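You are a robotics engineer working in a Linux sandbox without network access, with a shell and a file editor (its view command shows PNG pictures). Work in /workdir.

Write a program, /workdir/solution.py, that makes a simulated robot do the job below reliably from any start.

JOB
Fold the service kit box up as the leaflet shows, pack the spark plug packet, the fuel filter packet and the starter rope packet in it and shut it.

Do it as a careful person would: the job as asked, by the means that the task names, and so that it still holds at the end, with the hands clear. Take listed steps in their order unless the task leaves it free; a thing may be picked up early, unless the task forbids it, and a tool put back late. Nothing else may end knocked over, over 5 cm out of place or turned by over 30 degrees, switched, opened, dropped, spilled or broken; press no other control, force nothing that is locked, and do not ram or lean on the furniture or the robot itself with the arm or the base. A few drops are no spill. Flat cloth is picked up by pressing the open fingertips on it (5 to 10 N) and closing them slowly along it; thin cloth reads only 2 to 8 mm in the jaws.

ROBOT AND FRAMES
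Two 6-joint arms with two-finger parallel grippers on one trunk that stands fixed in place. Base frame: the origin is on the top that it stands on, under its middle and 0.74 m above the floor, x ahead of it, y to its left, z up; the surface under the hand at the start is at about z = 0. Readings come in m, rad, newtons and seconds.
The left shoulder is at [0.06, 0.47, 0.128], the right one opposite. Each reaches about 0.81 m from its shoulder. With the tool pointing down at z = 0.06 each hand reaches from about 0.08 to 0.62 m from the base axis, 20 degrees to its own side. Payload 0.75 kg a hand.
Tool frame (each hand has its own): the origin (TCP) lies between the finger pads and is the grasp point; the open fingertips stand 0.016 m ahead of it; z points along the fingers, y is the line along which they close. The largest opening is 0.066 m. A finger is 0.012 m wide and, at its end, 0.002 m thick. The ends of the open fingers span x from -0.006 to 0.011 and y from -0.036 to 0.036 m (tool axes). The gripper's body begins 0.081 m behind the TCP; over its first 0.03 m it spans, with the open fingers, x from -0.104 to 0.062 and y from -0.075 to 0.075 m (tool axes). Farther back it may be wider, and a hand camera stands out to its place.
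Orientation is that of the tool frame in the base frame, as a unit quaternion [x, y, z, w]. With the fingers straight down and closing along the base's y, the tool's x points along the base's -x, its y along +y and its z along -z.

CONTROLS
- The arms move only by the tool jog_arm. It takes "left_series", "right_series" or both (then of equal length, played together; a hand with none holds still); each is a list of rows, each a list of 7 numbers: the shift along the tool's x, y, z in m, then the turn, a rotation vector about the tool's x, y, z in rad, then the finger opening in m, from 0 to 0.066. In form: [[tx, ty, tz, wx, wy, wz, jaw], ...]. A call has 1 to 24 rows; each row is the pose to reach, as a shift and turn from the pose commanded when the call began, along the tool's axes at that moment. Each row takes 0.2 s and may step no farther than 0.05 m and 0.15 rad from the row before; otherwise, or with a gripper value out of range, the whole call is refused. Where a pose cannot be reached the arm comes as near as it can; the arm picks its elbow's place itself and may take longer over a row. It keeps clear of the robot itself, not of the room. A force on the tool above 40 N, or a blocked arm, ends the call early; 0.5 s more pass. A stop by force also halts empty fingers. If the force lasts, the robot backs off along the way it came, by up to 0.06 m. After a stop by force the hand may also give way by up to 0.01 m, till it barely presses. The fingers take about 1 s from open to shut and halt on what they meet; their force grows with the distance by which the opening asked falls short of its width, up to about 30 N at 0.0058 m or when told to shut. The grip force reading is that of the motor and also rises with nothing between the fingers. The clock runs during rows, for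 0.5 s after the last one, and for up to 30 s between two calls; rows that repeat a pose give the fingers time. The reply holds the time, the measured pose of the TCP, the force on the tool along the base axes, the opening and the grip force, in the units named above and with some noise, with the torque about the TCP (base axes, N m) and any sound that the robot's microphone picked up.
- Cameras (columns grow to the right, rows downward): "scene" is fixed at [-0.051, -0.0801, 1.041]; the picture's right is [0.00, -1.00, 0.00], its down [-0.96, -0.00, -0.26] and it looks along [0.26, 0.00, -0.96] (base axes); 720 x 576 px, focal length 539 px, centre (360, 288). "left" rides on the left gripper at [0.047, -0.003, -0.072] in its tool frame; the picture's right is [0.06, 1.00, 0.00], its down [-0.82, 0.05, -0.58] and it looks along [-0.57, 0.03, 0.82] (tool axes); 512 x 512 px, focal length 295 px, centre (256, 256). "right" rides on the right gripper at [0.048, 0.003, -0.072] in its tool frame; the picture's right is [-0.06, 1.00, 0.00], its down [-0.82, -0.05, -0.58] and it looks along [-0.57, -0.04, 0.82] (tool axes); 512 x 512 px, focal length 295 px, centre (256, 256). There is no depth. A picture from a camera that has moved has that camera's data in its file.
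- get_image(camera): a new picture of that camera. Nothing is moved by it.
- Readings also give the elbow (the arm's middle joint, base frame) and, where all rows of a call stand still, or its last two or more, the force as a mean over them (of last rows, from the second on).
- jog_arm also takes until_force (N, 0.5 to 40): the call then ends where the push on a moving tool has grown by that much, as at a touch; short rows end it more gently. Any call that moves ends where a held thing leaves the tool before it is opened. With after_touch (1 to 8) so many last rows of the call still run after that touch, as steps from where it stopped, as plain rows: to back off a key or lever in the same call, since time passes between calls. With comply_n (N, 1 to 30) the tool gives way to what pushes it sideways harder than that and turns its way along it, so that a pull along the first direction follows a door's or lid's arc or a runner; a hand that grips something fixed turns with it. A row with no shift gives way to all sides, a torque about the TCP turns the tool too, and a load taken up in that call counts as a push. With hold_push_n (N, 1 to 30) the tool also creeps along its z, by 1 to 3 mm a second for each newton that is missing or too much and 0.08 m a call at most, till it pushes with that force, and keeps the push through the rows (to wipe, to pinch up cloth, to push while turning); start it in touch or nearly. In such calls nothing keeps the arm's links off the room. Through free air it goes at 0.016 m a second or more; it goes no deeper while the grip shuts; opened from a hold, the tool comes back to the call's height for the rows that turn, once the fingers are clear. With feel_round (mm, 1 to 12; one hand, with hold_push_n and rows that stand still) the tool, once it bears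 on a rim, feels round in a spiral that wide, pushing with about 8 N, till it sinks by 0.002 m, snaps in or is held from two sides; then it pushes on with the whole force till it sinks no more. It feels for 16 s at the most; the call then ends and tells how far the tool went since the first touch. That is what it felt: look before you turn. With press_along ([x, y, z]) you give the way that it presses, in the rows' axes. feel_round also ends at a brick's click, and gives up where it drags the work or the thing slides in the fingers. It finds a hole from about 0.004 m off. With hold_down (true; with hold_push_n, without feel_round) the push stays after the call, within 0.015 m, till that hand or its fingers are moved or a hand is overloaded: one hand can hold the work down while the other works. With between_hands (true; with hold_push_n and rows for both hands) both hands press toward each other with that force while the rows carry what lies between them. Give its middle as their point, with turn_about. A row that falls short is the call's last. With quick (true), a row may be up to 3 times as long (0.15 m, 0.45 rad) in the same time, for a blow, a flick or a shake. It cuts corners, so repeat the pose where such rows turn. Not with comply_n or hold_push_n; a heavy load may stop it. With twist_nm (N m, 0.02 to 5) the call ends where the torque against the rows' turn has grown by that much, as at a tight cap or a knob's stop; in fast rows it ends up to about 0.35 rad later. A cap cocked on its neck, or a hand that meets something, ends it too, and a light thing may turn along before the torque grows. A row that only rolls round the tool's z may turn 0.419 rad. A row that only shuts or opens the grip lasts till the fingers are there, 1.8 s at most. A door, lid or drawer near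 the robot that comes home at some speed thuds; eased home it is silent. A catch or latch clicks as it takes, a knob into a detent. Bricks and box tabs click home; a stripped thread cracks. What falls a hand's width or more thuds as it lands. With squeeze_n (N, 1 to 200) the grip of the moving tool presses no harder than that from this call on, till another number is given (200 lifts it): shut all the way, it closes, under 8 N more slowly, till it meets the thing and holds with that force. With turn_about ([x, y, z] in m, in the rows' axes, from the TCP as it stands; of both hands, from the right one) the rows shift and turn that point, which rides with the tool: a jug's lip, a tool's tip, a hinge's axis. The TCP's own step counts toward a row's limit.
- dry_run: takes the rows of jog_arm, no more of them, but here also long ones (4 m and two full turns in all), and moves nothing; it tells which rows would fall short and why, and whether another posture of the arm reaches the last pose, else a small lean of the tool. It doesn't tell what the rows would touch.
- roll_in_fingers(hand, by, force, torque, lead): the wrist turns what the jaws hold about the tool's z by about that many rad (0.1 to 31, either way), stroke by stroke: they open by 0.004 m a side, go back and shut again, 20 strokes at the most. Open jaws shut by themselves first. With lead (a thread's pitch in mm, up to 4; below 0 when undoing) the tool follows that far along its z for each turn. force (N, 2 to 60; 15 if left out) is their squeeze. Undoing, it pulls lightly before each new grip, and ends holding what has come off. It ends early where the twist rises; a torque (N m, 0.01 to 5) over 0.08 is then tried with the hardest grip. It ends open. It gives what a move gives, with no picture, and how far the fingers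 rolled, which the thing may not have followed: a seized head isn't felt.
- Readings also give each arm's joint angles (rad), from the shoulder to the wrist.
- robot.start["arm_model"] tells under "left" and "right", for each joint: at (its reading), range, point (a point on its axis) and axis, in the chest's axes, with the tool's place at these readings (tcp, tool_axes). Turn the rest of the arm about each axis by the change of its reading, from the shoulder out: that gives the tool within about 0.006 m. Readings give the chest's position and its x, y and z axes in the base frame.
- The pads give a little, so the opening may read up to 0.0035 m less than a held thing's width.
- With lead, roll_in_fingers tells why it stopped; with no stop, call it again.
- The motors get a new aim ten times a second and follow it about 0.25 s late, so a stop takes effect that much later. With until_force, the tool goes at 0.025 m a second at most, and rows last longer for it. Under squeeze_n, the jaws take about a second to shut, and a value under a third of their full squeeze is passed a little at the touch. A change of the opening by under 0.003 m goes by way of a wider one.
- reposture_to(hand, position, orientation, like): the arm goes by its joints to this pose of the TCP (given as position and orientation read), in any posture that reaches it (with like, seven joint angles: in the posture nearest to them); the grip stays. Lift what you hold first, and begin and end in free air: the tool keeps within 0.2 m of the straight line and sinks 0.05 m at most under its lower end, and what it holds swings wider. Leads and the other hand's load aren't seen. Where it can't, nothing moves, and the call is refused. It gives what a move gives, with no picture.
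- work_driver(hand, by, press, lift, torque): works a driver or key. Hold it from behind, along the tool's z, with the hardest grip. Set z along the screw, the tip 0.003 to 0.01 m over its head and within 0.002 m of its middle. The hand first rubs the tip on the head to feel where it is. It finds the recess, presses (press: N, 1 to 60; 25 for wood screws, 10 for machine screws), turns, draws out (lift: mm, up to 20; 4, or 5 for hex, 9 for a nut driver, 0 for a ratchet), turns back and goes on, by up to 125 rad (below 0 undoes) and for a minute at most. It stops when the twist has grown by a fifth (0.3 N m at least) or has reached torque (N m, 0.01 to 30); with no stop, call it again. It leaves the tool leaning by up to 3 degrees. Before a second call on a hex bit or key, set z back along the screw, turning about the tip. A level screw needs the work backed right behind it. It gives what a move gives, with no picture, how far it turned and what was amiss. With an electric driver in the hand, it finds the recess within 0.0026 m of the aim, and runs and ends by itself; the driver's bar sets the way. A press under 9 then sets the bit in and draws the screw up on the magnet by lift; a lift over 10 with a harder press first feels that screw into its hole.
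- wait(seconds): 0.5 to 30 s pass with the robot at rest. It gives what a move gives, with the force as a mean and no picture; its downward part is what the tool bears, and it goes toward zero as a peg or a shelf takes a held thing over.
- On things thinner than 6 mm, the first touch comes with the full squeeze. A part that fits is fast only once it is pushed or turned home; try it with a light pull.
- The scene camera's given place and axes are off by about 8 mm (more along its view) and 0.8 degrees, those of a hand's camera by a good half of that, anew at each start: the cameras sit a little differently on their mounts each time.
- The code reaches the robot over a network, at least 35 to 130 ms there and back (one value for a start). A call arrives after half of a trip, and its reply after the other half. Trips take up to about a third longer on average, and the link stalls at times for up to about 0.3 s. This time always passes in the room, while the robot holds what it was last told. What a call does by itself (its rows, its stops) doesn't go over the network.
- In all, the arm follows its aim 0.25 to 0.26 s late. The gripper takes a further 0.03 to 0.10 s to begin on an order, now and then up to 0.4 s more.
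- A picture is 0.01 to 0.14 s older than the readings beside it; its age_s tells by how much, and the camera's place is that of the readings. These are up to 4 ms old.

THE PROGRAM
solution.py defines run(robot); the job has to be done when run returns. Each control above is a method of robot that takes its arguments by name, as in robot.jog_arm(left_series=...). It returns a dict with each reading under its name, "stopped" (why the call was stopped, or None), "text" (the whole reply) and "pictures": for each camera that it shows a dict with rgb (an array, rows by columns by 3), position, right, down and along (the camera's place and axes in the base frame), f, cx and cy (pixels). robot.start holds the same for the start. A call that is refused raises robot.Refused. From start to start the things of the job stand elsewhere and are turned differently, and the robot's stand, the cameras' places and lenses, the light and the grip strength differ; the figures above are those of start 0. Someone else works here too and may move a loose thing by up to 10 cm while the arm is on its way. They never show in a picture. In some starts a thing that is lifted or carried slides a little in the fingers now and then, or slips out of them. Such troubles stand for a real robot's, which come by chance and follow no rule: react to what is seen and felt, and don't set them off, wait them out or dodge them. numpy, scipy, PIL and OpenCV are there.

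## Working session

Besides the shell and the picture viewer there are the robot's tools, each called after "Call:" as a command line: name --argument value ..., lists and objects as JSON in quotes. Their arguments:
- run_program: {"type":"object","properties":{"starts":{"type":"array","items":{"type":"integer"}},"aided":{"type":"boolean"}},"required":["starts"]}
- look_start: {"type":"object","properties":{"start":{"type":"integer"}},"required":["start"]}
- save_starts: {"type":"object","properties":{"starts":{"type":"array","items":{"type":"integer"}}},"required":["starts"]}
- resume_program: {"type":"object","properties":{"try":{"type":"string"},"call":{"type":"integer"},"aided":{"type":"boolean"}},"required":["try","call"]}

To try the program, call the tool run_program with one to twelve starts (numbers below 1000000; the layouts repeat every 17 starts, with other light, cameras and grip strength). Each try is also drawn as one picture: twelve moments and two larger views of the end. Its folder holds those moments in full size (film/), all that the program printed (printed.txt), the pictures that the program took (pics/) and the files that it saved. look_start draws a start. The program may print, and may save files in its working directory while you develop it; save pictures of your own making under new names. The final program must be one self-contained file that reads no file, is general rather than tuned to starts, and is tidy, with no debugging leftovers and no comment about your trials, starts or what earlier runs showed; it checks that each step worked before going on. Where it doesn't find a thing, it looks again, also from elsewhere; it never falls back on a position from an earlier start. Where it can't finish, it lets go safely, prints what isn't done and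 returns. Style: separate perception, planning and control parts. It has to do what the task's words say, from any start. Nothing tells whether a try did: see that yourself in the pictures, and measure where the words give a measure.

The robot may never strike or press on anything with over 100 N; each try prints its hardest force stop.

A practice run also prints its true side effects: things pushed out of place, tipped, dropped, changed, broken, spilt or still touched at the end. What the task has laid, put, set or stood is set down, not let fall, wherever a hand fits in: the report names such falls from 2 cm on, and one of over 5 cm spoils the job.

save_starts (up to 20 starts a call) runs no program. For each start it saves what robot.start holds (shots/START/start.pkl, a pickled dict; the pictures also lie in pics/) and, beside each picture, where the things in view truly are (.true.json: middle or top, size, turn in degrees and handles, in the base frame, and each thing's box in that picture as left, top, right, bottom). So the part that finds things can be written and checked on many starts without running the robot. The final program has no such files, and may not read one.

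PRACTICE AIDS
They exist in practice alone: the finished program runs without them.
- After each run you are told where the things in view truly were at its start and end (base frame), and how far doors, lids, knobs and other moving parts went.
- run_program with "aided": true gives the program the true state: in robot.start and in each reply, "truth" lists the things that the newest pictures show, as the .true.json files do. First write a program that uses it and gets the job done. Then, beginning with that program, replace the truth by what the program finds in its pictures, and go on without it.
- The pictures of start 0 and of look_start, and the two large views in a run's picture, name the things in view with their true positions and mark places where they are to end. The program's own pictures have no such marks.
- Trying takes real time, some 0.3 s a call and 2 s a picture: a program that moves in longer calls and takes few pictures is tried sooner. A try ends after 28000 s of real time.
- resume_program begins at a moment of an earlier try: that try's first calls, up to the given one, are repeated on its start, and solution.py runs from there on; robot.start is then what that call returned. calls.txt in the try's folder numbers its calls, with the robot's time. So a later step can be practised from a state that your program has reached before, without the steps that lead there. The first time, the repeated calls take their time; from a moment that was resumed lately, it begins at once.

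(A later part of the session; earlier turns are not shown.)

```bash
cd /workdir && cat src/30_strokes.py
```

```text
# ======================================================================================
# Planning: strokes, the tool paths that fold the carton (all in the carton's frame)
# ======================================================================================

Stroke = namedtuple("Stroke", "legs cost")       # legs: {name: waypoints}, in the order of play
Hold = namedtuple("Hold", "pose cost margin")     # how the other hand presses the carton down meanwhile, with shut fingers
# shapes: the fold angles on the way, last the angles at rest
Step = namedtuple("Step", "kind panel strokes holds shapes touched")

TILTS = ((0, 0), (18, 0.1), (-18, 0.1), (33, 0.25), (-33, 0.25))      # sideways tilt of the tool in degrees, and its cost
FRONT = ("front wall", "wall top", "inner wall")
SIDES = {"left": -1, "right": 1}


def placed(T, waypoints):
    return [Waypoint(T @ point.pose, point.jaw, T[:3, :3] @ point.force) for point in waypoints]


def leaning(inward, lean, roll, tilt):
    """Tool axes that close along inward, lean back from it and tilt to the side; roll says which finger is inside."""
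    return tool_axes(rotation(inward * tilt) @ (inward * np.sin(lean) - EZ * np.cos(lean)), roll * inward)


def tip_drop(axes):
    """How far the lowest corner of a fingertip lies under the middle of its inner edge."""
    return 0.005 * abs(axes[2, 0]) + 0.002 * abs(axes[2, 1])


def front_angles(wall, rolled):
    """Fold angles from those, in degrees, of the front wall and of the two creases above it together."""
    return {"front wall": wall * DEG, **folded("inner wall", rolled * DEG)}


def at_rest(angles, folds):
    return {**angles, **{name: max(angles[name], rest_after(fold)) for name, fold in folds.items()}}


def folding_force(angles, folds, point):
    """The force at point that holds the creases at these folds."""
    levers, moments = [], []
    for name, fold in folds.items():
        T = panel_pose({**angles, **folds}, name)
        levers.append(np.cross(T[:3, :3] @ HINGE_AXES[name], point - transform(T, PANELS[name].hinge)))
        ears = np.interp(fold, [132 * DEG, 150 * DEG], [0, 0.2]) * name.endswith("side")      # they bear on the floor
        moments.append(crease_moment(name, fold, angles[name]) + ears)
    return np.linalg.lstsq(np.array(levers), np.array(moments), rcond=0.25)[0]


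def lift_stroke(name, hinge, length, end, roll, tilt):
    """Lift a panel off the table by friction: the outer fingertip is pushed against its edge and rises."""
    out, jaw = PANELS[name].outward, 0.036
    axes = leaning(-out, 14 * DEG, roll, tilt)

    def at(radius, angle=0.0, height=0.0, push=0.0, down=0.0):
        spoke = out * np.cos(angle) + EZ * np.sin(angle)
        point = hinge * [1, 1, 0] + radius * spoke + (height + tip_drop(axes)) * EZ
        force = np.cross(HINGE_AXES[name], spoke) * crease_moment(name, angle, 0) / length - push * spoke - down * EZ
        return Waypoint(tool_at(point, axes, fingertip(-roll, jaw)), jaw, force)

    clear, touching, push = length + 0.004, length - 0.002, max(13, 2.2 * crease_moment(name, end, 0) / length)
    return {"hover": [at(length + 0.012, height=0.035)._replace(jaw=JAW_OPEN)],
            "reach": [at(length + 0.008, height=0.006), at(clear), at(clear, down=4), at(clear, push=4, down=3),
                      at(touching, push=5, down=3), at(touching, push=push, down=2)],
            "work": [at(touching, angle, push=push) for angle in np.r_[np.array([1, 2.5, 4, 6]) * DEG, np.arange(8 * DEG, end, 2.5 * DEG)]],
            "leave": [at(length + 0.012, 0.8 * end), at(length + 0.012, 0.8 * end, 0.03)]}


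def behind(angles, folds, name, edge, depth, lean):
    """Where a leaning fingertip is that bears on a panel's outer face, that deep below the point edge."""
    overhang = max(0.0, np.pi / 2 - lean - sum(folds.values()))
    point = edge - depth * (PANELS[name].outward * np.cos(overhang) + EZ * np.sin(overhang))
    point = transform(panel_pose({**angles, **folds}, name), point)
    return np.r_[point[:2], max(point[2], 0.003)]


def fold_stroke(angles, name, edge, schedule, lean, roll, tilt):
    """Fold a lifted panel through the schedule of folds, with the outer finger behind the point edge."""
    out, depth, narrow = PANELS[name].outward, 0.011, 0.03
    axes = leaning(-out, lean, roll, tilt)

    def tip(folds):
        return behind(angles, folds, name, edge, depth, lean)

    def at(point, jaw, force=NO_FORCE):
        return Waypoint(tool_at(point + (tip_drop(axes) - 0.001) * EZ, axes, fingertip(-roll, jaw)), jaw, force)

    first, last = tip({part: angles[part] for part in schedule[0]}), tip(schedule[-1])
    fold = [at(tip(folds), np.interp(sum(folds.values()), [50 * DEG, 100 * DEG], [JAW_OPEN, narrow]),
               folding_force(angles, folds, tip(folds))) for folds in schedule]
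    back = [at(tip(folds), narrow) for folds in schedule[::-2] if sum(folds.values()) > 0.56 * sum(schedule[-1].values())]
    clear = np.r_[first[:2], max(last[2] + 0.03, 0.075)]
    return {"hover": [at(first + 0.02 * out + 0.045 * EZ, JAW_OPEN)],
            "reach": [at(first + 0.016 * out + 0.004 * EZ, JAW_OPEN), at(first + 0.004 * out, JAW_OPEN)],
            "work": fold,
            "back": back,
            "leave": [at(clear, max(narrow, 0.04)), at(clear + 0.01 * out + 0.02 * EZ, JAW_OPEN)]}


def ear_stroke(angles, name, roll, tilt):
    """Pinch an ear from above, turn it about its crease well past square, and let it spring back."""
    ear, side = PANELS[name], PANELS[name].parent
    up = PANELS[side].outward
    grasp = ear.hinge * [0, 1, 1] + up * (HALF_WIDTH + 0.028) + 0.046 * ear.outward

    def at(side_angle, ear_angle, jaw, back=0.0):
        T = panel_pose({**angles, side: side_angle, name: ear_angle}, name)
        axes = tool_axes(rotation(EZ * tilt) @ -up, roll * EZ)
        return Waypoint(T @ tool_at(grasp + back * up, axes), jaw)

    start, stand, square, end = angles[name], angles[side], 90 * DEG, (172 if angles["inner wall"] > 60 * DEG else 165) * DEG
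    return {"hover": [at(stand, start, JAW_OPEN, 0.05)],
            "reach": [at(stand, start, 0.04)],
            "work": [at(np.interp(k, [0, 4], [stand, square]), e, 0.0) for k, e in enumerate(np.linspace(start, end, 14))],
            "back": [at(square, e, 0.0) for e in np.linspace(end, 95 * DEG, 6)[1:]],
            "leave": [at(square, 90 * DEG, 0.025), at(square, 90 * DEG, 0.025, 0.05)]}


def raise_stroke(angles, wing, end, first_slant, roll):
    """Pinch a wing and swing the lid and the back wall up by it. The wing may pivot between the pads;
    the slant is that of the tool towards the flap."""
    grasp = np.array([PANELS[wing].outward[0] * (WING_HINGE + 0.027), 0.167, CARD / 2])

    def at(wall, slant, jaw, back=0.0):
        lid = panel_pose({**angles, "back wall": wall}, "lid")
        axes = tool_axes(-EZ * np.cos(slant) - EY * np.sin(slant), roll * EX)
        point = transform(crease_turn(wing, angles[wing]), grasp)
        return Waypoint(lid @ pose(point - back * axes[:, 2], axes), jaw)

    start, rest, last_slant = angles["back wall"], rest_after(end) + 6 * DEG, 43 * DEG
    walls = np.linspace(start, end, 13)
    slants = np.minimum(first_slant + walls - start, last_slant)
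    freed = np.interp(rest, walls, slants)
    return {"hover": [at(start, first_slant, JAW_OPEN, 0.06)],
            "reach": [at(start, first_slant, 0.03, 0.03), at(start, first_slant, 0.03)],
            "work": [at(wall, slant, 0.0) for wall, slant in zip(walls, slants)],
            "back": [at(wall, slant, 0.0) for wall, slant in zip(walls[::-1], slants[::-1]) if wall > rest] + [at(rest, freed, 0.0)],
            "leave": [at(rest, freed, 0.02), at(rest, freed, 0.02, 0.06)]}


def roll_stroke(angles, x, roll, tilt):
    """Roll the inner wall over with the inner fingertip while the outer one backs the front wall, and pinch it home."""
    contact, backing = np.array([x, -0.1476, 0]), -HALF_DEPTH - CARD / 2

    def at(wall, rolled, lean, forward=0, down=0, away=0.0):
        T = panel_pose({**angles, **front_angles(wall, rolled)}, "inner wall")
        point = transform(T, contact - away * EZ)
        jaw = max(point[1] - backing, 0.04 * (rolled < 110)) / np.cos(lean * DEG)
        return Waypoint(tool_at(point, leaning(EY, lean * DEG, roll, tilt), fingertip(roll, jaw)), jaw - 0.002, np.array([0, forward, -down]))

    wall, rolled = angles["front wall"] / DEG, (angles["wall top"] + angles["inner wall"]) / DEG
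    rising = [at(wall + t * (88 - wall), rolled + t * (max(rolled, 92) - rolled), 32, 4 * t, 5 * t) for t in np.linspace(0, 1, 7)]
    near, tabs_down = at(wall, rolled, 32, away=0.008), at(89, 160, 0)
    # the tabs catch on the floor, and get past it only when the pinched wall is drawn upwards
    return {"hover": [Waypoint(pose([0, -0.02, 0.035]) @ near.pose, JAW_OPEN)],
            "reach": [near],
            "work": rising + [at(*state) for state in ((88, 110, 22, 5, 8), (88, 125, 13, 4, 9), (88, 140, 6, 3, 8), (89, 155, 0, 2, 6))],
            "tuck": [Waypoint(tabs_down.pose, 0.0, np.array([0, -0.4, 1]) * pull) for pull in (0, 0, 3, 6, 6, 9, 12, 12, 12, 12)],
            "leave": [Waypoint(at(90, 180, 0).pose, jaw) for jaw in (0.0, 0.03)] + [Waypoint(raised(tabs_down.pose, 0.065), 0.03)]}


def latch_stroke(x, roll, tilt):
    """Press on top of the rolled front wall till its tabs sink into the slots."""
    axes = leaning(EY, 0, roll, tilt)
    T = tool_at([x, -0.057, RIM + 0.001 + tip_drop(axes)], axes)
    return {"hover": [Waypoint(raised(T, 0.06), JAW_OPEN)],
            "reach": [Waypoint(raised(T, 0.02), 0.0), Waypoint(raised(T, 0.004), 0.0)],
            "work": [Waypoint(T, 0.0, -push * EZ) for push in (0, 6, 12, 17, 22, 26, 26, 26)],
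            "leave": [Waypoint(T, 0.0), Waypoint(raised(T, 0.05), 0.04)]}


def shut_stroke(angles, x, roll, tilt):
    """Bring the lid over with the outer finger, tuck the flap in with the inner one, and press the lid down."""
    ridge, rest = np.array([x, FLAP_HINGE, -0.002]), angles["flap"] / DEG

    def waypoint(point, lean, jaw, force):
        axes = leaning(-EY, lean, roll, tilt)
        return Waypoint(tool_at(point + tip_drop(axes) * EZ, axes, fingertip(-roll, jaw)), jaw, force)

    def pushing(wall, lid, lean, away=0.0):
        folds = {"back wall": wall * DEG, "lid": lid * DEG}
        point, crease = behind(angles, folds, "lid", ridge, 0.026, lean), "back wall" if wall < 90 else "lid"
        return waypoint(point + away * EY, lean, JAW_OPEN, 0.6 * folding_force({**angles, **folds, crease: angles[crease]}, {crease: folds[crease]}, point))

    def straddling(wall, lid, flap, back, down, push=0.0, slack=0.0):
        """One fingertip on the lid, back mm from the ridge, and one on the flap, down mm from it."""
        shape = {**angles, "back wall": wall * DEG, "lid": lid * DEG, "flap": flap * DEG}
        outer = transform(panel_pose(shape, "lid"), ridge - back / 1000 * EY)
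        inner = transform(panel_pose(shape, "flap"), ridge * [1, 1, 0] + down / 1000 * EY)
        force = 0.6 * folding_force({**shape, "lid": 0.0}, {"lid": lid * DEG}, outer) + push * EY
        span = inner - outer
        return waypoint(outer, np.arctan2(span[2], -span[1]), min(np.linalg.norm(span) + slack, JAW_OPEN), force)

    wall, lid = angles["back wall"] / DEG, min(angles["lid"] / DEG + 6, 45)
    lean = 20 * DEG
    near, down = pushing(wall, angles["lid"] / DEG, lean, 0.022), waypoint(np.array([x, -0.022, RIM + 0.001]), 4 * DEG, 0.05, -7 * EZ)
    return {"hover": [Waypoint(withdrawn(near.pose, 0.085), JAW_OPEN)],
            "reach": [near._replace(force=NO_FORCE)],
            "work": [pushing(a, lid, lean) for a in np.linspace(wall, 91, 7)] + [pushing(91, a, lean) for a in np.linspace(lid, 50, 6)[1:]],
            "tuck": ([straddling(90 - 6 * t, 50 + 12 * t, rest + t * (116 - rest), 26 + 12 * t, 26 + 5 * t, 4 * t) for t in np.linspace(0, 1, 5)]
                     + [straddling(84, 70, 116, 38, 30, 4), straddling(84, 76, 114, 38, 28, 4), straddling(85, 81, 106, 38, 18, 3)]),
            "home": [straddling(87, 85, 90, 36, 7, 0, 0.008), down, down],
            "leave": [down._replace(force=NO_FORCE), Waypoint(raised(down.pose, 0.02), JAW_OPEN), Waypoint(raised(down.pose, 0.09), JAW_OPEN)]}


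def pointing_down(bearing, lean, quarter_turns):
    return rotation(bearing * DEG * EZ) @ rotation((180 + lean) * DEG * EY) @ rotation(quarter_turns * np.pi / 2 * EZ)


def flat_holds(xs, ys):
    """Ways to press the fingertips on level card, at a grid of points given in mm."""
    holds = []
    for lean, spacing in ((0, 360), (22, 45), (38, 30), (52, 30)):
        for bearing, roll in itertools.product(range(0, 360, spacing), range(4)):
            axes = pointing_down(bearing, lean, roll)
            corner = TIP - np.sign(axes[2].round(2)) * [0.005, 0.002, 0]
            holds += [Hold(tool_at([x / 1000, y / 1000, CARD], axes, corner), lean / 400, 0.004) for x in xs for y in ys]
    return holds


def wall_holds():
    """Ways to press the fingertips on an end of the front wall, with their edge level across its top."""
    holds = []
    for s, turn, lean, roll in itertools.product((-1, 1), (-20, 0, 20, 38), (35, 48, 60), (1, -1)):
        inward = rotation(-s * turn * DEG * EZ) @ (-s * EX)
        point = np.array([s * 0.086, -0.0575, RIM]) + 0.002 * rotation(np.cross(inward, EZ) * lean * DEG) @ inward
        holds.append(Hold(tool_at(point, leaning(inward, lean * DEG, roll, 0)), lean / 600 + abs(turn) / 300, 0.004))
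    return holds


def _flap_site(name):
    """Hinge point, length, places along the edge to work at, and hold points for a panel that starts on the table."""
    if name == "inner wall":
        return np.array([0, -0.112, 0]), 0.0488, (0, -0.022, 0.022), flat_holds((-45, 0, 45), (-10, 25))
    hinge, s = PANELS[name].hinge, PANELS[name].outward[0]
    if name == "flap":
        return hinge, 0.0402, (0, -0.045, 0.045), flat_holds((-70, -35, 0, 35, 70), (168,))
    if name.endswith("wing"):
        return hinge + 0.015 * EY, 0.0395, (0,), flat_holds((0, -35 * s, -65 * s), (140, 190))
    return hinge, 0.0474, (0, -0.03, 0.03), flat_holds((-10 * s, -45 * s), (-35, 0, 35))


def lift_step(angles, name):
    hinge, length, places, holds = _flap_site(name)
    end = (46 if name in ("inner wall", "flap") else 40) * DEG
    folds = front_angles(0, end / DEG) if name == "inner wall" else {name: end}
    strokes = [Stroke(lift_stroke(name, hinge + along * HINGE_AXES[name], length, end, roll, tilt * DEG), cost + abs(along))
               for along in places for roll in (1, -1) for tilt, cost in TILTS]
    return Step("lift", name, strokes, holds, [angles, {**angles, **folds}, at_rest(angles, folds)], family(name) | set(folds))


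def fold_step(angles, name):
    (hinge, length, places, holds), out = _flap_site(name), PANELS[name].outward
    if name == "inner wall":
        wall, rolled = angles["front wall"] / DEG, (angles["wall top"] + angles["inner wall"]) / DEG
        schedule = [front_angles(max(wall, a), max(rolled, b)) for a, b in
                    [(0, 0)] + [(a, 22) for a in range(10, 91, 10)] + [(91, b) for b in (36, 50, 64, 78, 92, 104)]]
    else:
        end = {"side": 162, "wing": 170, "flap": 102}[name[-4:]]
        schedule = [{name: a} for a in np.linspace(angles[name], end * DEG, 13)]
    edge = hinge * [1, 1, 0] + length * out
    strokes = [Stroke(fold_stroke(angles, name, edge + along * HINGE_AXES[name], schedule, lean * DEG, roll, tilt * DEG),
                      cost + abs(along) + (lean - 32) / 200)
               for along in places for lean in (32, 45) for roll in (1, -1) for tilt, cost in TILTS[:3]]
    shapes = [{**angles, **folds} for folds in schedule[::3]] + [at_rest(angles, schedule[-1])]
    if name.endswith("side"):      # the floor sets the ears back
        shapes[-1].update({ear: -35 * DEG for ear in family(name) - {name}})
    return Step("fold", name, strokes, holds, shapes, family(name) | set(schedule[0]))


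def ear_step(angles, name):
    s, side = PANELS[PANELS[name].parent].outward[0], PANELS[name].parent
    holds = flat_holds((-10 * s, -45 * s), (-30, 0, 30)) + flat_holds((-50, 0, 50), [88, 140, 190] + [-135, -88] * int(angles["front wall"] < 3 * DEG))
    strokes = [Stroke(ear_stroke(angles, name, roll, tilt * DEG), cost) for roll in (1, -1) for tilt, cost in TILTS]
    shapes = [{**angles, name: a} for a in np.r_[np.linspace(angles[name], 165 * DEG, 6), 84 * DEG]]
    return Step("pinch", name, strokes, holds, shapes, {name, side})


def raise_step(angles, name):
    end = 86 * DEG
    strokes = [Stroke(raise_stroke(angles, side + " wing", end, slant * DEG, roll), (43 - slant) / 300)
               for side in SIDES for slant in (43, 15, -10) for roll in (1, -1)]
    shapes = [{**angles, name: a} for a in np.r_[np.linspace(angles[name], end, 6), rest_after(end)]]
    return Step("pinch", name, strokes, flat_holds((-40, -15, 15, 40), (0, 15, 30)), shapes, family(name))


def roll_step(angles, name):
    strokes = [Stroke(roll_stroke(angles, x, roll, tilt * DEG), cost + abs(x))
               for x in (0, -0.015, 0.015) for roll in (1, -1) for tilt, cost in TILTS]
    shapes = [angles] + [{**angles, **front_angles(wall, rolled)} for wall, rolled in ((66, 72), (88, 92), (88, 140), (90, 180))]
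    shapes.append({**angles, **front_angles(90, 180), **{part: 88 * DEG for part in PANELS if part.endswith(("side", "front ear"))}})
    return Step("roll", name, strokes, flat_holds((-50, -20, 20, 50), (10, 25)), shapes,
                set(FRONT) | {"left front ear", "right front ear"})


def latch_step(angles, name):
    strokes = [Stroke(latch_stroke(x, roll, tilt * DEG), cost + abs(x)) for x in (0, -0.04, 0.04) for roll in (1, -1) for tilt, cost in TILTS]
    return Step("latch", name, strokes, flat_holds((-50, -20, 20, 50), (10, 25, 140)), [angles, {**angles, **front_angles(90, 180)}],
                set(FRONT) | {"left front ear", "right front ear"})


def shut_step(angles, name):
    strokes = [Stroke(shut_stroke(angles, x, roll, tilt * DEG), cost + abs(x))
               for x in (0, -0.025, 0.025) for roll in (1, -1) for tilt, cost in TILTS]
    shapes = [angles, {**angles, "back wall": angles["back wall"] / 2 + 45 * DEG}]
    shapes += [{**angles, "back wall": 90 * DEG, "lid": max(a * DEG, angles["lid"])} for a in (0, 22, 45, 90)]
    shapes[-1:-1] = [{**shapes[-1], "lid": 62 * DEG}]
    shapes[-1]["flap"] = 88 * DEG
    return Step("shut", name, strokes, wall_holds(), shapes, family("back wall"))


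Handle = namedtuple("Handle", "hover grip pinch cost")


def handles(angles):
    """Ways to slide the carton: both fingertips pressed on a small flat panel, or a pinch on a side wall."""
    found, lid_flat = [], angles["back wall"] + angles["lid"] < 3 * DEG
    for side, s in SIDES.items():
        spots = [((0.107, -0.087), 0), ((0.107, 0.086), 0)] if abs(angles[side + " side"]) < 3 * DEG else []
        spots += [((0.122, 0.177), 0.3)] if lid_flat and angles[side + " wing"] < 3 * DEG else []
        for ((x, y), cost), roll, (tilt, extra) in itertools.product(spots, (1, -1), TILTS):
            axes = leaning(EY, 0, roll, tilt * DEG)
            T = tool_at([s * x, y, CARD + tip_drop(axes)], axes)
            found.append(Handle(Waypoint(raised(T, 0.04), JAW_OPEN), Waypoint(T, 0.044, -14 * EZ), False, cost + extra))
        for y, roll, (tilt, extra) in itertools.product((0, -0.025, 0.025) * int(angles[side + " side"] > 55 * DEG), (1, -1), TILTS):
            wall = panel_pose(angles, side + " side")
            axes = tool_axes(rotation(EZ * tilt * DEG) @ (-s * EX), roll * EZ)
            hover, grip = (wall @ tool_at([s * (HALF_WIDTH + height), y, CARD / 2], axes) for height in (0.08, 0.025))
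            found.append(Handle(Waypoint(hover, 0.045), Waypoint(grip, 0.03), True, extra + 4 * abs(y)))
    return found


def grasps(size):
    """Tool poses that take a packet, in its own frame, each with the width between the pads and a cost."""
    poses, widths, costs = [], [], []
    for closing, width, extra in ((EY, size[1], 0), (EX, size[0], 0.25))[:1 + (size[0] < 0.058)]:
        for roll, lean, (skew, cost) in itertools.product((1, -1), (0, 16, -16, 32, -32, 46, -46), ((0, 0), (14, 0.3), (-14, 0.3))):
            axes = rotation(skew * DEG * EZ) @ leaning(closing, 0, roll, lean * DEG)
            poses.append(tool_at([0, 0, 0.004 + tip_drop(axes) - 0.007 * axes[2, 2]], axes, TIP - 0.007 * EZ))
            widths.append(width)
            costs.append(extra + cost + abs(lean) / 150)
    return np.array(poses), np.array(widths), np.array(costs)


def slots(name):
    """Poses for a packet in the carton, and their costs: side by side, and clear of the front, where the flap swings in."""
    best = {"starter rope": -0.006, "fuel filter": 0.048, "spark plug": -0.056}[name]
    places = np.array([(x, 0.005, yaw) for x in (best, best - 0.006, best + 0.006, -0.056, -0.028, 0, 0.028, 0.056) for yaw in (np.pi / 2, -np.pi / 2)])
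    return pose(CARD * EZ) @ table_pose(*places.T), np.minimum(10 * np.abs(places[:, 0] - best), 0.5)


def in_carton(packet):
    """Whether a packet, placed in the carton's frame, lies on the floor and out of the way of the wings and the flap."""
    x, y, _ = transform(table_pose(*packet.place), cuboid_corners(packet.size)).T
    return np.abs(x).max() < 0.084 and y.min() > -0.044 and y.max() < 0.058


def next_moves(angles, tries, latched):
    """The steps, as maker and panel, of which any may come next; none once the carton is ready to be packed.
    tries counts the steps made so far, and latched tells that the front's tabs are home."""
    degrees = {name: fold_of(angles, name) / DEG for name in PANELS}
    front_ears, back_ears = ([side + end for side in SIDES] for end in (" front ear", " back ear"))

    def creasing(names, good, bearable):
        return [(lift_step if degrees[name] < 5 else fold_step, name) for name in names
                if degrees[name] < (good if tries[fold_step, name] < 3 else bearable)]

    def turning_in(names, good, bearable):
        return [(ear_step, name) for name in names if degrees[name] < (good if tries[ear_step, name] < 2 + 2 * latched else bearable)]

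    wall, rolled = degrees["front wall"], degrees["inner wall"]
    if wall > 82 and rolled > 168:
        if not latched and tries[latch_step, "inner wall"] < 3:
            return [(latch_step, "inner wall")]
        return (turning_in(back_ears, 83, 77) + creasing([side + " wing" for side in SIDES], 86, 80) + creasing(["flap"], 40, 30)
                or [(raise_step, "back wall")] * bool(degrees["back wall"] < 25))
    sides = [side + " side" for side in SIDES if max(degrees[side + " front ear"], degrees[side + " back ear"]) < 40]
    return (creasing(sides, 80, 70) or turning_in(front_ears + back_ears, 76 if wall < 20 else 60, 60)
            or [(lift_step if wall + rolled < 5 else fold_step if min(wall, rolled) < 25 else roll_step, "inner wall")])


def scans_after(step):
    """The panels to measure after a step, parents first, each with the range in which its fold may lie."""
    ranges = {step.panel: (-50 if step.panel.endswith("ear") else -3, 100 if step.panel in ("back wall", "lid") else 115)}
    if step.panel == "inner wall":
        ranges = {"front wall": (-3, 97), "wall top": (0, 99), "inner wall": (-3, 125)}
    if step.kind == "fold" and step.panel.endswith("side"):
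        ranges.update({ear: (-60, 25) for ear in sorted(family(step.panel) - {step.panel})})
    return {name: np.array(limits) * DEG for name, limits in ranges.items()}
```

```bash
cd /workdir && cat src/40_planner.py
```

```text
# ======================================================================================
# Planning: who does a stroke from where, and how the arms and the carton get there
# ======================================================================================


class Room:
    """What stands on the table besides the carton."""

    # upright cylinders (x, y, radius, height): the camera mast, and each arm's column and foot plate
    MAST = [(0, 0, 0.048, 0.04), (-0.005, 0, 0.033, 1.0)]
    BASES = [(0.06, y, r, h) for y in (-0.47, 0.47) for r, h in ((0.075, 0.17), (0.115, 0.025))]

    def __init__(self):
        self.leaflet, self.trinkets, self.packets = None, [], {}

    def clearance(self, balls, bases=True):
        """Least gap between each group of balls (..., n, 4) and all that must stay untouched."""
        x, y, z, radius = np.moveaxis(balls, -1, 0)
        gaps = np.ones(x.shape)
        for cx, cy, r, height in self.MAST + self.BASES * bases + [(*place, 0.025, 0.025) for place in self.trinkets]:
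            gaps = np.minimum(gaps, np.maximum(np.hypot(x - cx, y - cy) - r, z - height))
        for packet in self.packets.values():
            beyond = np.abs(transform(inverse(table_pose(*packet.place)), balls[..., :3])) - np.array(packet.size) * [0.5, 0.5, 1]
            gaps = np.minimum(gaps, beyond.max(-1))
        if self.leaflet is None:
            return (gaps - radius).min(-1)
        (width, depth, height), local = LEAFLET, transform(inverse(table_pose(*self.leaflet)), balls[..., :3])
        face = np.maximum((z * LEAFLET_LEAN - (local[..., 1] + depth / 2) * height) / np.hypot(LEAFLET_LEAN, height),
                          np.maximum(z - height, local[..., 1] - depth / 2))
        end = np.abs(local[..., 0]) - width / 2
        gaps = np.minimum(gaps, np.where((face > 0) & (end > 0), np.hypot(face, end), np.maximum(face, end)))
        return (gaps - radius).min(-1)


Keys = namedtuple("Keys", "poses jaws forces stages held")


def key_poses(legs, last):
    """A few waypoints that stand for a whole stroke, each with the number of the carton's shape at that moment
    and whether the other hand is holding then."""
    keys, held = [], True
    for name, leg in legs.items():
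        if name == "back":      # retraces the work
            continue
        stages = np.linspace(*{"work": (0, last - 1), "tuck": (last, last), "home": (last, last), "leave": (last, last)}.get(name, (0, 0)), len(leg))
        for point, stage in zip(leg, stages):
            move = point.pose - keys[-1][0] if keys else np.ones((4, 4))
            if (point is leg[-1] or np.linalg.norm(move[:3, 3]) > 0.028 or np.abs(move[:3, :3]).max() > 0.45
                    or np.linalg.norm(point.force - keys[-1][2]) > 7):
                keys.append((*point, round(stage), held))
    return Keys(*(np.array(column) for column in zip(*keys)))


def as_commanded(balls, forces):
    """A working gripper's balls (keys, n, 4), and the same about as they lie towards the holding one in the
    commanded poses, which is where the robot checks them."""
    shift = forces * [0.0018, 0.0018, 0.0008] + 0.025 * EZ
    return np.concatenate([balls, balls + lifted(shift, 0.0)[:, None]]).reshape(-1, 4)


def gap_between_arms(hand, joints, jaws, forces, holder):
    """Least gap between a working arm and the holding arm with the joint angles holder, as they are and as commanded."""
    other = OTHER[hand]
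    gaps = [gap_between(arm_balls(hand, joints, jaws), arm_balls(other, holder, 0.0)).min() + 0.005]
    for q, jaw, force in zip(joints, jaws, forces):
        gaps.append(gap_between(arm_balls(hand, q + joint_yield(hand, q, force), jaw),
                                arm_balls(other, holder + joint_yield(other, holder, bracing(force)), 0.0)))
    return min(gaps) - 0.005


Stance = namedtuple("Stance", "score hand stroke hold")
HOVER = 0.04


class Choices:
    """A step's strokes and holds, rated as far as that does not depend on where the carton lies.
    Ratings are 1 with all the wanted margins and 0 where something touches or a joint is at its limit."""

    def __init__(self, step):
        self.step = step
        shapes = [carton_balls(shape) for shape in step.shapes]
        card = np.vstack(shapes[:-1])
        card = card[np.unique(np.round(card[:, :3] / 0.006), axis=0, return_index=True)[1]]
        bystanders = carton_balls(step.shapes[0], set(PANELS) - step.touched)
        self.keys = [key_poses(stroke.legs, len(shapes) - 1) for stroke in step.strokes]
        swept = [gripper_balls(keys.poses, keys.jaws) for keys in self.keys]
        self.stroke_costs = np.array([stroke.cost for stroke in step.strokes])
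        self.stroke_ratings = np.array([min(self.off_table(path).min(), gap_between(path[:, ABOVE_TIPS], bystanders).min() + 0.004,
                                            *(gap_between(balls[ABOVE_FINGERS], shapes[stage]) for balls, stage in zip(path, keys.stages)))
                                        for path, keys in zip(swept, self.keys)]) / 0.008
        holds, costs, margins = (np.array(column) for column in zip(*step.holds))
        balls = gripper_balls(holds, np.zeros(len(holds)))
        ratings = np.minimum(self.off_table(balls), gap_between(balls[:, ABOVE_TIPS], card) - margins) / 0.008
        keep = ratings >= min(0.3, ratings.max())
        self.holds, self.hold_costs, self.hold_ratings = holds[keep], costs[keep], ratings[keep]
        self.pair_ratings = np.array([np.minimum(gap_between(balls[keep], as_commanded(path[keys.held], keys.forces[keys.held])) / 0.02,
                                                 self._steadiness(keys)) for path, keys in zip(swept, self.keys)])

    def _steadiness(self, keys):
        """Rating of each hold by the moment with which the stroke would spin the carton about it."""
        levers = (keys.poses @ np.r_[TIP, 1])[:, None, :3] - (self.holds @ np.r_[TIP, 1])[:, :3]
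        return (0.95 - np.abs(np.cross(levers, keys.forces[:, None])[keys.held, :, 2]).max(0)) / 0.55

    @staticmethod
    def off_table(balls):
        return (balls[..., ABOVE_FINGERS, 2] - balls[..., ABOVE_FINGERS, 3]).min(-1) - CARD


class Planner:
    PARKED = {hand: tool_at([0.25, 0.47 * s, 0.19], tool_axes(-EZ, EY)) for hand, s in (("left", 1), ("right", -1))}
    GRID = np.arange(0.06, 0.421, 0.02), np.arange(-0.32, 0.141, 0.02), np.arange(-180, 180, 10) * DEG
    JOINT_STEP = np.array([0.07, 0.07, 0.08, 0.11, 0.11, 0.13])
    VIEWS = [pointing_down(bearing, lean, roll) for lean, bearings in ((0, (0, 30, 60)), (20, range(0, 360, 60)), (36, range(0, 360, 45)),
                                                                       (50, range(0, 360, 30))) for bearing in bearings for roll in range(4)]

    def __init__(self, room, estimator):
        self.room, self.estimator = room, estimator
        self.places = np.stack(np.meshgrid(*self.GRID, indexing="ij"), -1).reshape(-1, 3)

    def reach(self, hand, poses, jaws, forces=None):
        """Rating of each path of tool poses (..., n, 4, 4) by joint limits, by the forces to exert and by the room."""
        q = solve_joints(hand, poses)
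        ratings = joint_margin(q - self.estimator.offsets(hand)).min(-1) / 0.2
        if q.shape[-2] > 1:
            ratings[np.abs(np.diff(q, axis=-2)).max((-1, -2)) > 2.5] = -1
        # with the elbow nearly straight or nearly shut, the joints' friction reads as so much force that little is left to work with
        ratings = np.minimum(ratings, np.interp(q[..., 2] - ELBOW_SET, np.array([10, 55, 125, 155]) * DEG, [0, 1, 1, 0]).min(-1))
        good = ratings > 0
        if good.any() and forces is not None and forces.any():
            ratings[good] = np.minimum(ratings[good], (42 - push_reading(hand, q[good], forces[good]).max(-1)) / 10)
        if good.any():
            balls = arm_balls(hand, q[good], np.broadcast_to(jaws, q.shape[:-1])[good])
            ratings[good] = np.minimum(ratings[good], self.room.clearance(balls).min(-1) / 0.02)
        return np.minimum(ratings, 1)

    def _scores(self, choices, cartons, hand):
        """Scores by carton pose, stroke and hold, with this hand doing the stroke."""
        strokes = np.stack([self.reach(hand, cartons[:, None] @ keys.poses, keys.jaws, keys.forces @ np.swapaxes(cartons[:, :3, :3], 1, 2))
                            if rating > 0 else -np.ones(len(cartons)) for keys, rating in zip(choices.keys, choices.stroke_ratings)], 1)
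        strokes = np.minimum(strokes, choices.stroke_ratings)
        holds, useful = -np.ones((len(cartons), len(choices.holds))), strokes.max(1) > 0
        holds[useful] = self.reach(OTHER[hand], (cartons[useful, None] @ choices.holds)[:, :, None], 0.0)
        ratings = np.minimum(np.minimum(strokes[:, :, None], choices.pair_ratings), np.minimum(holds, choices.hold_ratings)[:, None])
        return ratings - choices.stroke_costs[:, None] - choices.hold_costs

    def survey(self, choices, places):
        """The best score of a step at each of these places of the carton, before the arms are checked against each other."""
        if not len(places):
            return np.zeros(0)
        parts = np.array_split(table_pose(*places.T), 1 + len(places) // 25)
        return np.concatenate([np.max([self._scores(choices, part, hand).max((1, 2)) for hand in HANDS], 0) for part in parts])

    def stance(self, choices, carton, held=None, failures=0):
        """The best hand, stroke and hold for a step; held is the hand and hold already in place, which is liked.
        After failures, others that are nearly as good get their turn."""
        best, card = Stance(-1, None, None, None), carton_balls(choices.step.shapes[0], table=carton)
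        for hand in HANDS:
            scores = self._scores(choices, carton[None], hand)[0]
            scores += 0.15 * min(failures, 2) * np.random.default_rng(failures).uniform(-1, 1, (len(scores), 1)) * (scores > 0.2)
            if held and held[0] == OTHER[hand]:
                scores[:, np.abs(choices.holds - held[1]).max((1, 2)) < 1e-6] += 0.1
            for index in np.argsort(-scores, axis=None)[:200]:
                i, j = np.unravel_index(index, scores.shape)
                if scores[i, j] <= max(best.score, 0):
                    break
                poses, jaws, forces = (part[choices.keys[i].held] for part in choices.keys[i][:3])
                holder = solve_joints(OTHER[hand], carton @ choices.holds[j])
                gap = gap_between_arms(hand, solve_joints(hand, carton @ poses), jaws, forces @ carton[:3, :3].T, holder)
                score = min(scores[i, j], gap / 0.02)
                if score > max(best.score, 0) and self._way_in(hand, carton @ poses[0], np.vstack([arm_balls(OTHER[hand], holder, 0.0), card])):
                    best = Stance(score, hand, choices.step.strokes[i], choices.holds[j])
        return best

    def _way_in(self, hand, T, obstacles):
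        ends = solve_joints(hand, np.array([self.PARKED[hand], T]))
        return self.transit(hand, *ends, [JAW_OPEN], obstacles, patience=0) is not None

    # ---- sliding the carton ----

    def carton_clearance(self, angles, places):
        """Gap between the carton and the room at each place; flat card may lie under an arm's foot plate."""
        rim = carton_rim(angles)
        rim = rim[np.unique(np.round(rim / [0.03, 0.03, 1]), axis=0, return_index=True)[1]]
        standing, gaps = rim[:, 2] > 2 * CARD, []
        for part in np.array_split(table_pose(*places.T), 1 + len(places) // 1000):
            balls = balls_of(rim @ np.swapaxes(part[:, :3, :3], 1, 2) + part[:, None, :3, 3], 0.006)
            gap = self.room.clearance(balls, bases=False)
            gaps.append(np.minimum(gap, self.room.clearance(balls[:, standing])) if standing.any() else gap)
        return np.concatenate(gaps)

    @staticmethod
    def effort(move):
        return np.linalg.norm(move * [1, 1, 0.2], axis=-1)

    def slides(self, angles, start):
        """Cost of sliding the carton from start to each of self.places, their clearances, and each one's predecessor."""
        shape, gaps = tuple(len(axis) for axis in self.GRID), self.carton_clearance(angles, self.places)
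        toll = 1 + np.clip((0.03 - gaps) / 0.015, 0, None) ** 2 + 300 * (gaps < -0.008)
        index, spacing = np.arange(len(gaps)).reshape(shape), np.array([axis[1] - axis[0] for axis in self.GRID])
        padded, links = np.pad(np.pad(index, [(0, 0), (0, 0), (1, 1)], "wrap"), [(1, 1), (1, 1), (0, 0)], constant_values=-1), []
        for move in itertools.product((-1, 0, 1), repeat=3):
            neighbour = padded[tuple(slice(1 + d, 1 + d + n) for d, n in zip(move, shape))]
            a, b = index[neighbour >= 0], neighbour[neighbour >= 0]
            links.append((self.effort(spacing * move) * (toll[a] + toll[b]) / 2, a, b))
        away = self.effort(self.moves(start, self.places))
        near = np.argsort(away)[:10]
        links.append(((away[near] + 1e-4) * toll[near], np.full(len(near), len(gaps)), near))
        costs, a, b = (np.concatenate(part) for part in zip(*links))
        costs, before = csgraph.dijkstra(csr_matrix((costs, (a, b)), (len(gaps) + 1,) * 2), indices=len(gaps), return_predecessors=True)
        return costs[:-1], gaps, before[:-1]

    @staticmethod
    def moves(start, places):
        moves = places - start
        moves[..., 2] = wrap(moves[..., 2])
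        return moves

    def route(self, angles, start, goal):
        """Places in small steps along which the carton slides from start to the place numbered goal."""
        before, chain = self.slides(angles, start)[2], [goal]
        while before[chain[-1]] < len(before):
            chain.append(before[chain[-1]])
        chain = np.vstack([start, self.places[chain[::-1]]])
        chain[:, 2] = np.unwrap(chain[:, 2])
        gaps, route, i = self.carton_clearance(angles, chain), [chain[:1]], 0
        while i < len(chain) - 1:
            for j in range(len(chain) - 1, i, -1):
                line = np.linspace(chain[i], chain[j], 2 + int(self.effort(chain[j] - chain[i]) / 0.012))[1:]
                if j == i + 1 or self.carton_clearance(angles, line).min() > min(gaps[i:j + 1].min() - 0.002, 0.025):
                    break
            route.append(line)
            i = j
        return np.vstack(route)

    def best_place(self, angles, start, groups, shunned, enough):
        """The place from which the most of the coming work can be done. groups yields the tasks in the order in which
        they are due, each task a list of Choices; gives the place's number, or None if none allows a task of the first group."""
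        costs, gaps, _ = self.slides(angles, start)
        usable = (gaps > 0.008) & (costs < 8)
        for place in shunned:
            usable &= self.effort(self.moves(place, self.places)) > 0.035
        candidates = np.flatnonzero(usable)
        draw = np.random.default_rng(len(shunned)).random(len(candidates))
        candidates = candidates[np.argsort(draw * (0.5 + costs[candidates]))[:420]]
        values = -0.9 * np.sqrt(costs[candidates]) + np.minimum(gaps[candidates], 0.04) * 10
        running, first = np.ones(len(candidates), bool), None
        for group in groups:
            places, done = self.places[candidates[running]], []
            for task in group:
                scores = np.ones(len(places))
                for choices in task:
                    alive = scores > enough
                    scores[alive] = np.minimum(scores[alive], self.survey(choices, places[alive]))
                done.append(scores > enough)
                values[running] += np.where(done[-1], 0.7 * scores if first else 2 * np.minimum(scores, 0.9), 0)
            if not first:
                first, values[~np.any(done, 0)] = group, -np.inf
            running[running] = np.all(done, 0)
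            if not running.any():
                break
            running &= values >= np.sort(values)[-60:][0]
        for k in np.argsort(-values)[:12]:
            if np.isfinite(values[k]) and any(self.stance(task[0], table_pose(*self.places[candidates[k]])).score > enough for task in first):
                return candidates[k]
        return None

    def slide_grip(self, angles, route):
        """The hand and handle that take the carton farthest along the route, and the number of its places that they cover."""
        cartons, card, best = table_pose(*route.T), carton_balls(angles), (0, None, None, 0)
        for handle in handles(angles):
            poses = np.array([handle.hover.pose, handle.grip.pose])
            if gap_between(gripper_balls(poses, [handle.grip.jaw] * 2)[:, ABOVE_FINGERS], card).min() < 0.005:
                continue
            for hand in HANDS:
                ratings = np.minimum.accumulate(self.reach(hand, cartons[:, None] @ poses, handle.hover.jaw))
                jumps = np.abs(np.diff(solve_joints(hand, cartons @ poses[1]), axis=0)).max(1) > 1
                count = int(((ratings > 0.2) & (np.r_[0, np.cumsum(jumps)] == 0)).sum())
                value = (count - 1) * (1 + ratings[count - 1] - handle.cost)
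                if count > 1 and value > best[0]:
                    best = value, hand, handle, count
        return best[1:]

    # ---- carrying packets ----

    def _grasp_ratings(self, hand, places, poses, jaws, obstacles):
        """Ratings by pose of the packet and by grasp."""
        tools = places[:, None] @ poses
        ratings = self.reach(hand, np.stack([withdrawn(tools, 0.07), tools, raised(tools, 0.07)], -3), jaws[:, None])
        for k in np.flatnonzero(ratings.max(1) > 0):
            good, near = ratings[k] > 0, obstacles[np.linalg.norm(obstacles[:, :3] - places[k, :3, 3], axis=1) < 0.25]
            balls = gripper_balls(np.stack([tools[k, good], raised(tools[k, good], 0.03)]), np.tile(jaws[good], (2, 1)))
            gaps = np.minimum(gap_between(balls, near).min(0) + 0.004, Choices.off_table(balls[0]))
            ratings[k, good] = np.minimum(ratings[k, good], gaps / 0.01)
        return ratings

    def carry(self, packet, goals, costs, obstacles):
        """The hand, grasp, width and goal with which to carry a packet to one of the goals, or else to a spot from which
        another grasp can; None if there is no way."""
        poses, widths, extra = grasps(packet.size)

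        def rated(places, opening):
            ratings = np.array([self._grasp_ratings(hand, places, poses, np.minimum(widths + opening, JAW_OPEN), obstacles) for hand in HANDS])
            return np.where(ratings > 0.15, ratings - extra, -9)

        def free(places):
            balls = np.array([packet_balls(packet._replace(place=np.zeros(3)), T) for T in places])
            return np.minimum(self.room.clearance(balls), gap_between(balls, obstacles))

        taking = rated(table_pose(*packet.place)[None], 0.02)
        setting = rated(goals, 0.008) - costs[:, None] - 9 * (free(goals) < 0.002)[:, None]
        scores = np.minimum(taking, setting)
        if scores.max() < -1:
            goals = table_pose(*np.array(list(itertools.product(np.arange(0.14, 0.5, 0.08), np.arange(-0.3, 0.4, 0.08), np.arange(8) * np.pi / 4))).T)
            goals = goals[free(goals) > 0.04]
            there = rated(goals, 0.02)
            scores = np.minimum(np.minimum(taking, there), np.minimum(there, setting.max(1, keepdims=True)).max((0, 2))[:, None])
        hand, goal, grasp = np.unravel_index(scores.argmax(), scores.shape)
        return (HANDS[hand], poses[grasp], widths[grasp], goals[goal]) if scores.max() > -1 else None

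    # ---- free moves ----

    def viewpoints(self, hand, point, distance, obstacles):
        """Tool poses that point at point from that far, and what it costs to take them."""
        poses = np.array([pose(point - distance * axes[:, 2], axes) for axes in self.VIEWS])
        gaps = gap_between(arm_balls(hand, solve_joints(hand, poses), JAW_OPEN), obstacles)
        ratings = np.minimum(self.reach(hand, poses[:, None], JAW_OPEN), gaps / 0.03)
        return poses[ratings > 0.45], (2 - ratings + poses[:, 2, 2])[ratings > 0.45]

    def transit(self, hand, start, goal, jaws, obstacles, load=0.0, patience=200):
        """Joint rows from start to goal that keep clear of the room, the table and the obstacles (balls); None if there are none.
        load is the radius of what the hand carries."""
        def above(q, height):
            T = raised(forward(hand, q), height)
            T[:2, 3] += 0.3 * height * unit(SHOULDER[hand][:2] - T[:2, 3])
            up = solve_joints(hand, T)
            up[5] = q[5] + wrap(up[5] - q[5])
            return np.clip(up, JOINT_LOW + 0.1, JOINT_HIGH - 0.1) if height else q

        def rated(corners):
            rows = np.vstack([np.linspace(a, b, 2 + int(np.max(np.abs(b - a) / self.JOINT_STEP)))[1:]
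                              for a, b in zip(corners, corners[1:]) if b is not a])
            balls = arm_balls(hand, np.vstack([start, (np.vstack([start, rows[:-1]]) + rows) / 2, rows]), max(jaws))
            gaps = (balls[..., 2] - balls[..., 3]).min(1)
            balls[:, 2:4, 3] += load
            gaps = np.minimum(gaps, np.minimum(self.room.clearance(balls), gap_between(balls, obstacles)))
            blocked = gaps.min() < min(0.006, gaps[0] - 0.002, gaps[-1] - 0.002)
            return np.inf if blocked else len(rows) + 30 * (np.clip(1 - gaps / 0.028, 0, 1) ** 2).sum(), rows

        heights = (0, 0.05, 0.11, 0.2)
        tries = [rated([start, above(start, a), above(goal, b), goal]) for a, b in itertools.product(heights, heights) if abs(a - b) < 0.12]
        draw, parked = np.random.default_rng(0), solve_joints(hand, self.PARKED[hand])
        while len(tries) < patience and (min(cost for cost, _ in tries) == np.inf or 13 < len(tries) < 40):
            ends = [above(q, draw.choice(heights[:3])) for q in (start, goal)]
            via = draw.dirichlet([1, 1, 1]) @ [*ends, parked] + draw.normal(0, 0.2, 6)
            tries.append(rated([start, ends[0], above(via, 0.01 + 0.2 * draw.random()), ends[1], goal]))
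        cost, rows = min(tries, key=lambda found: found[0])
        return rows if cost < np.inf else None
```

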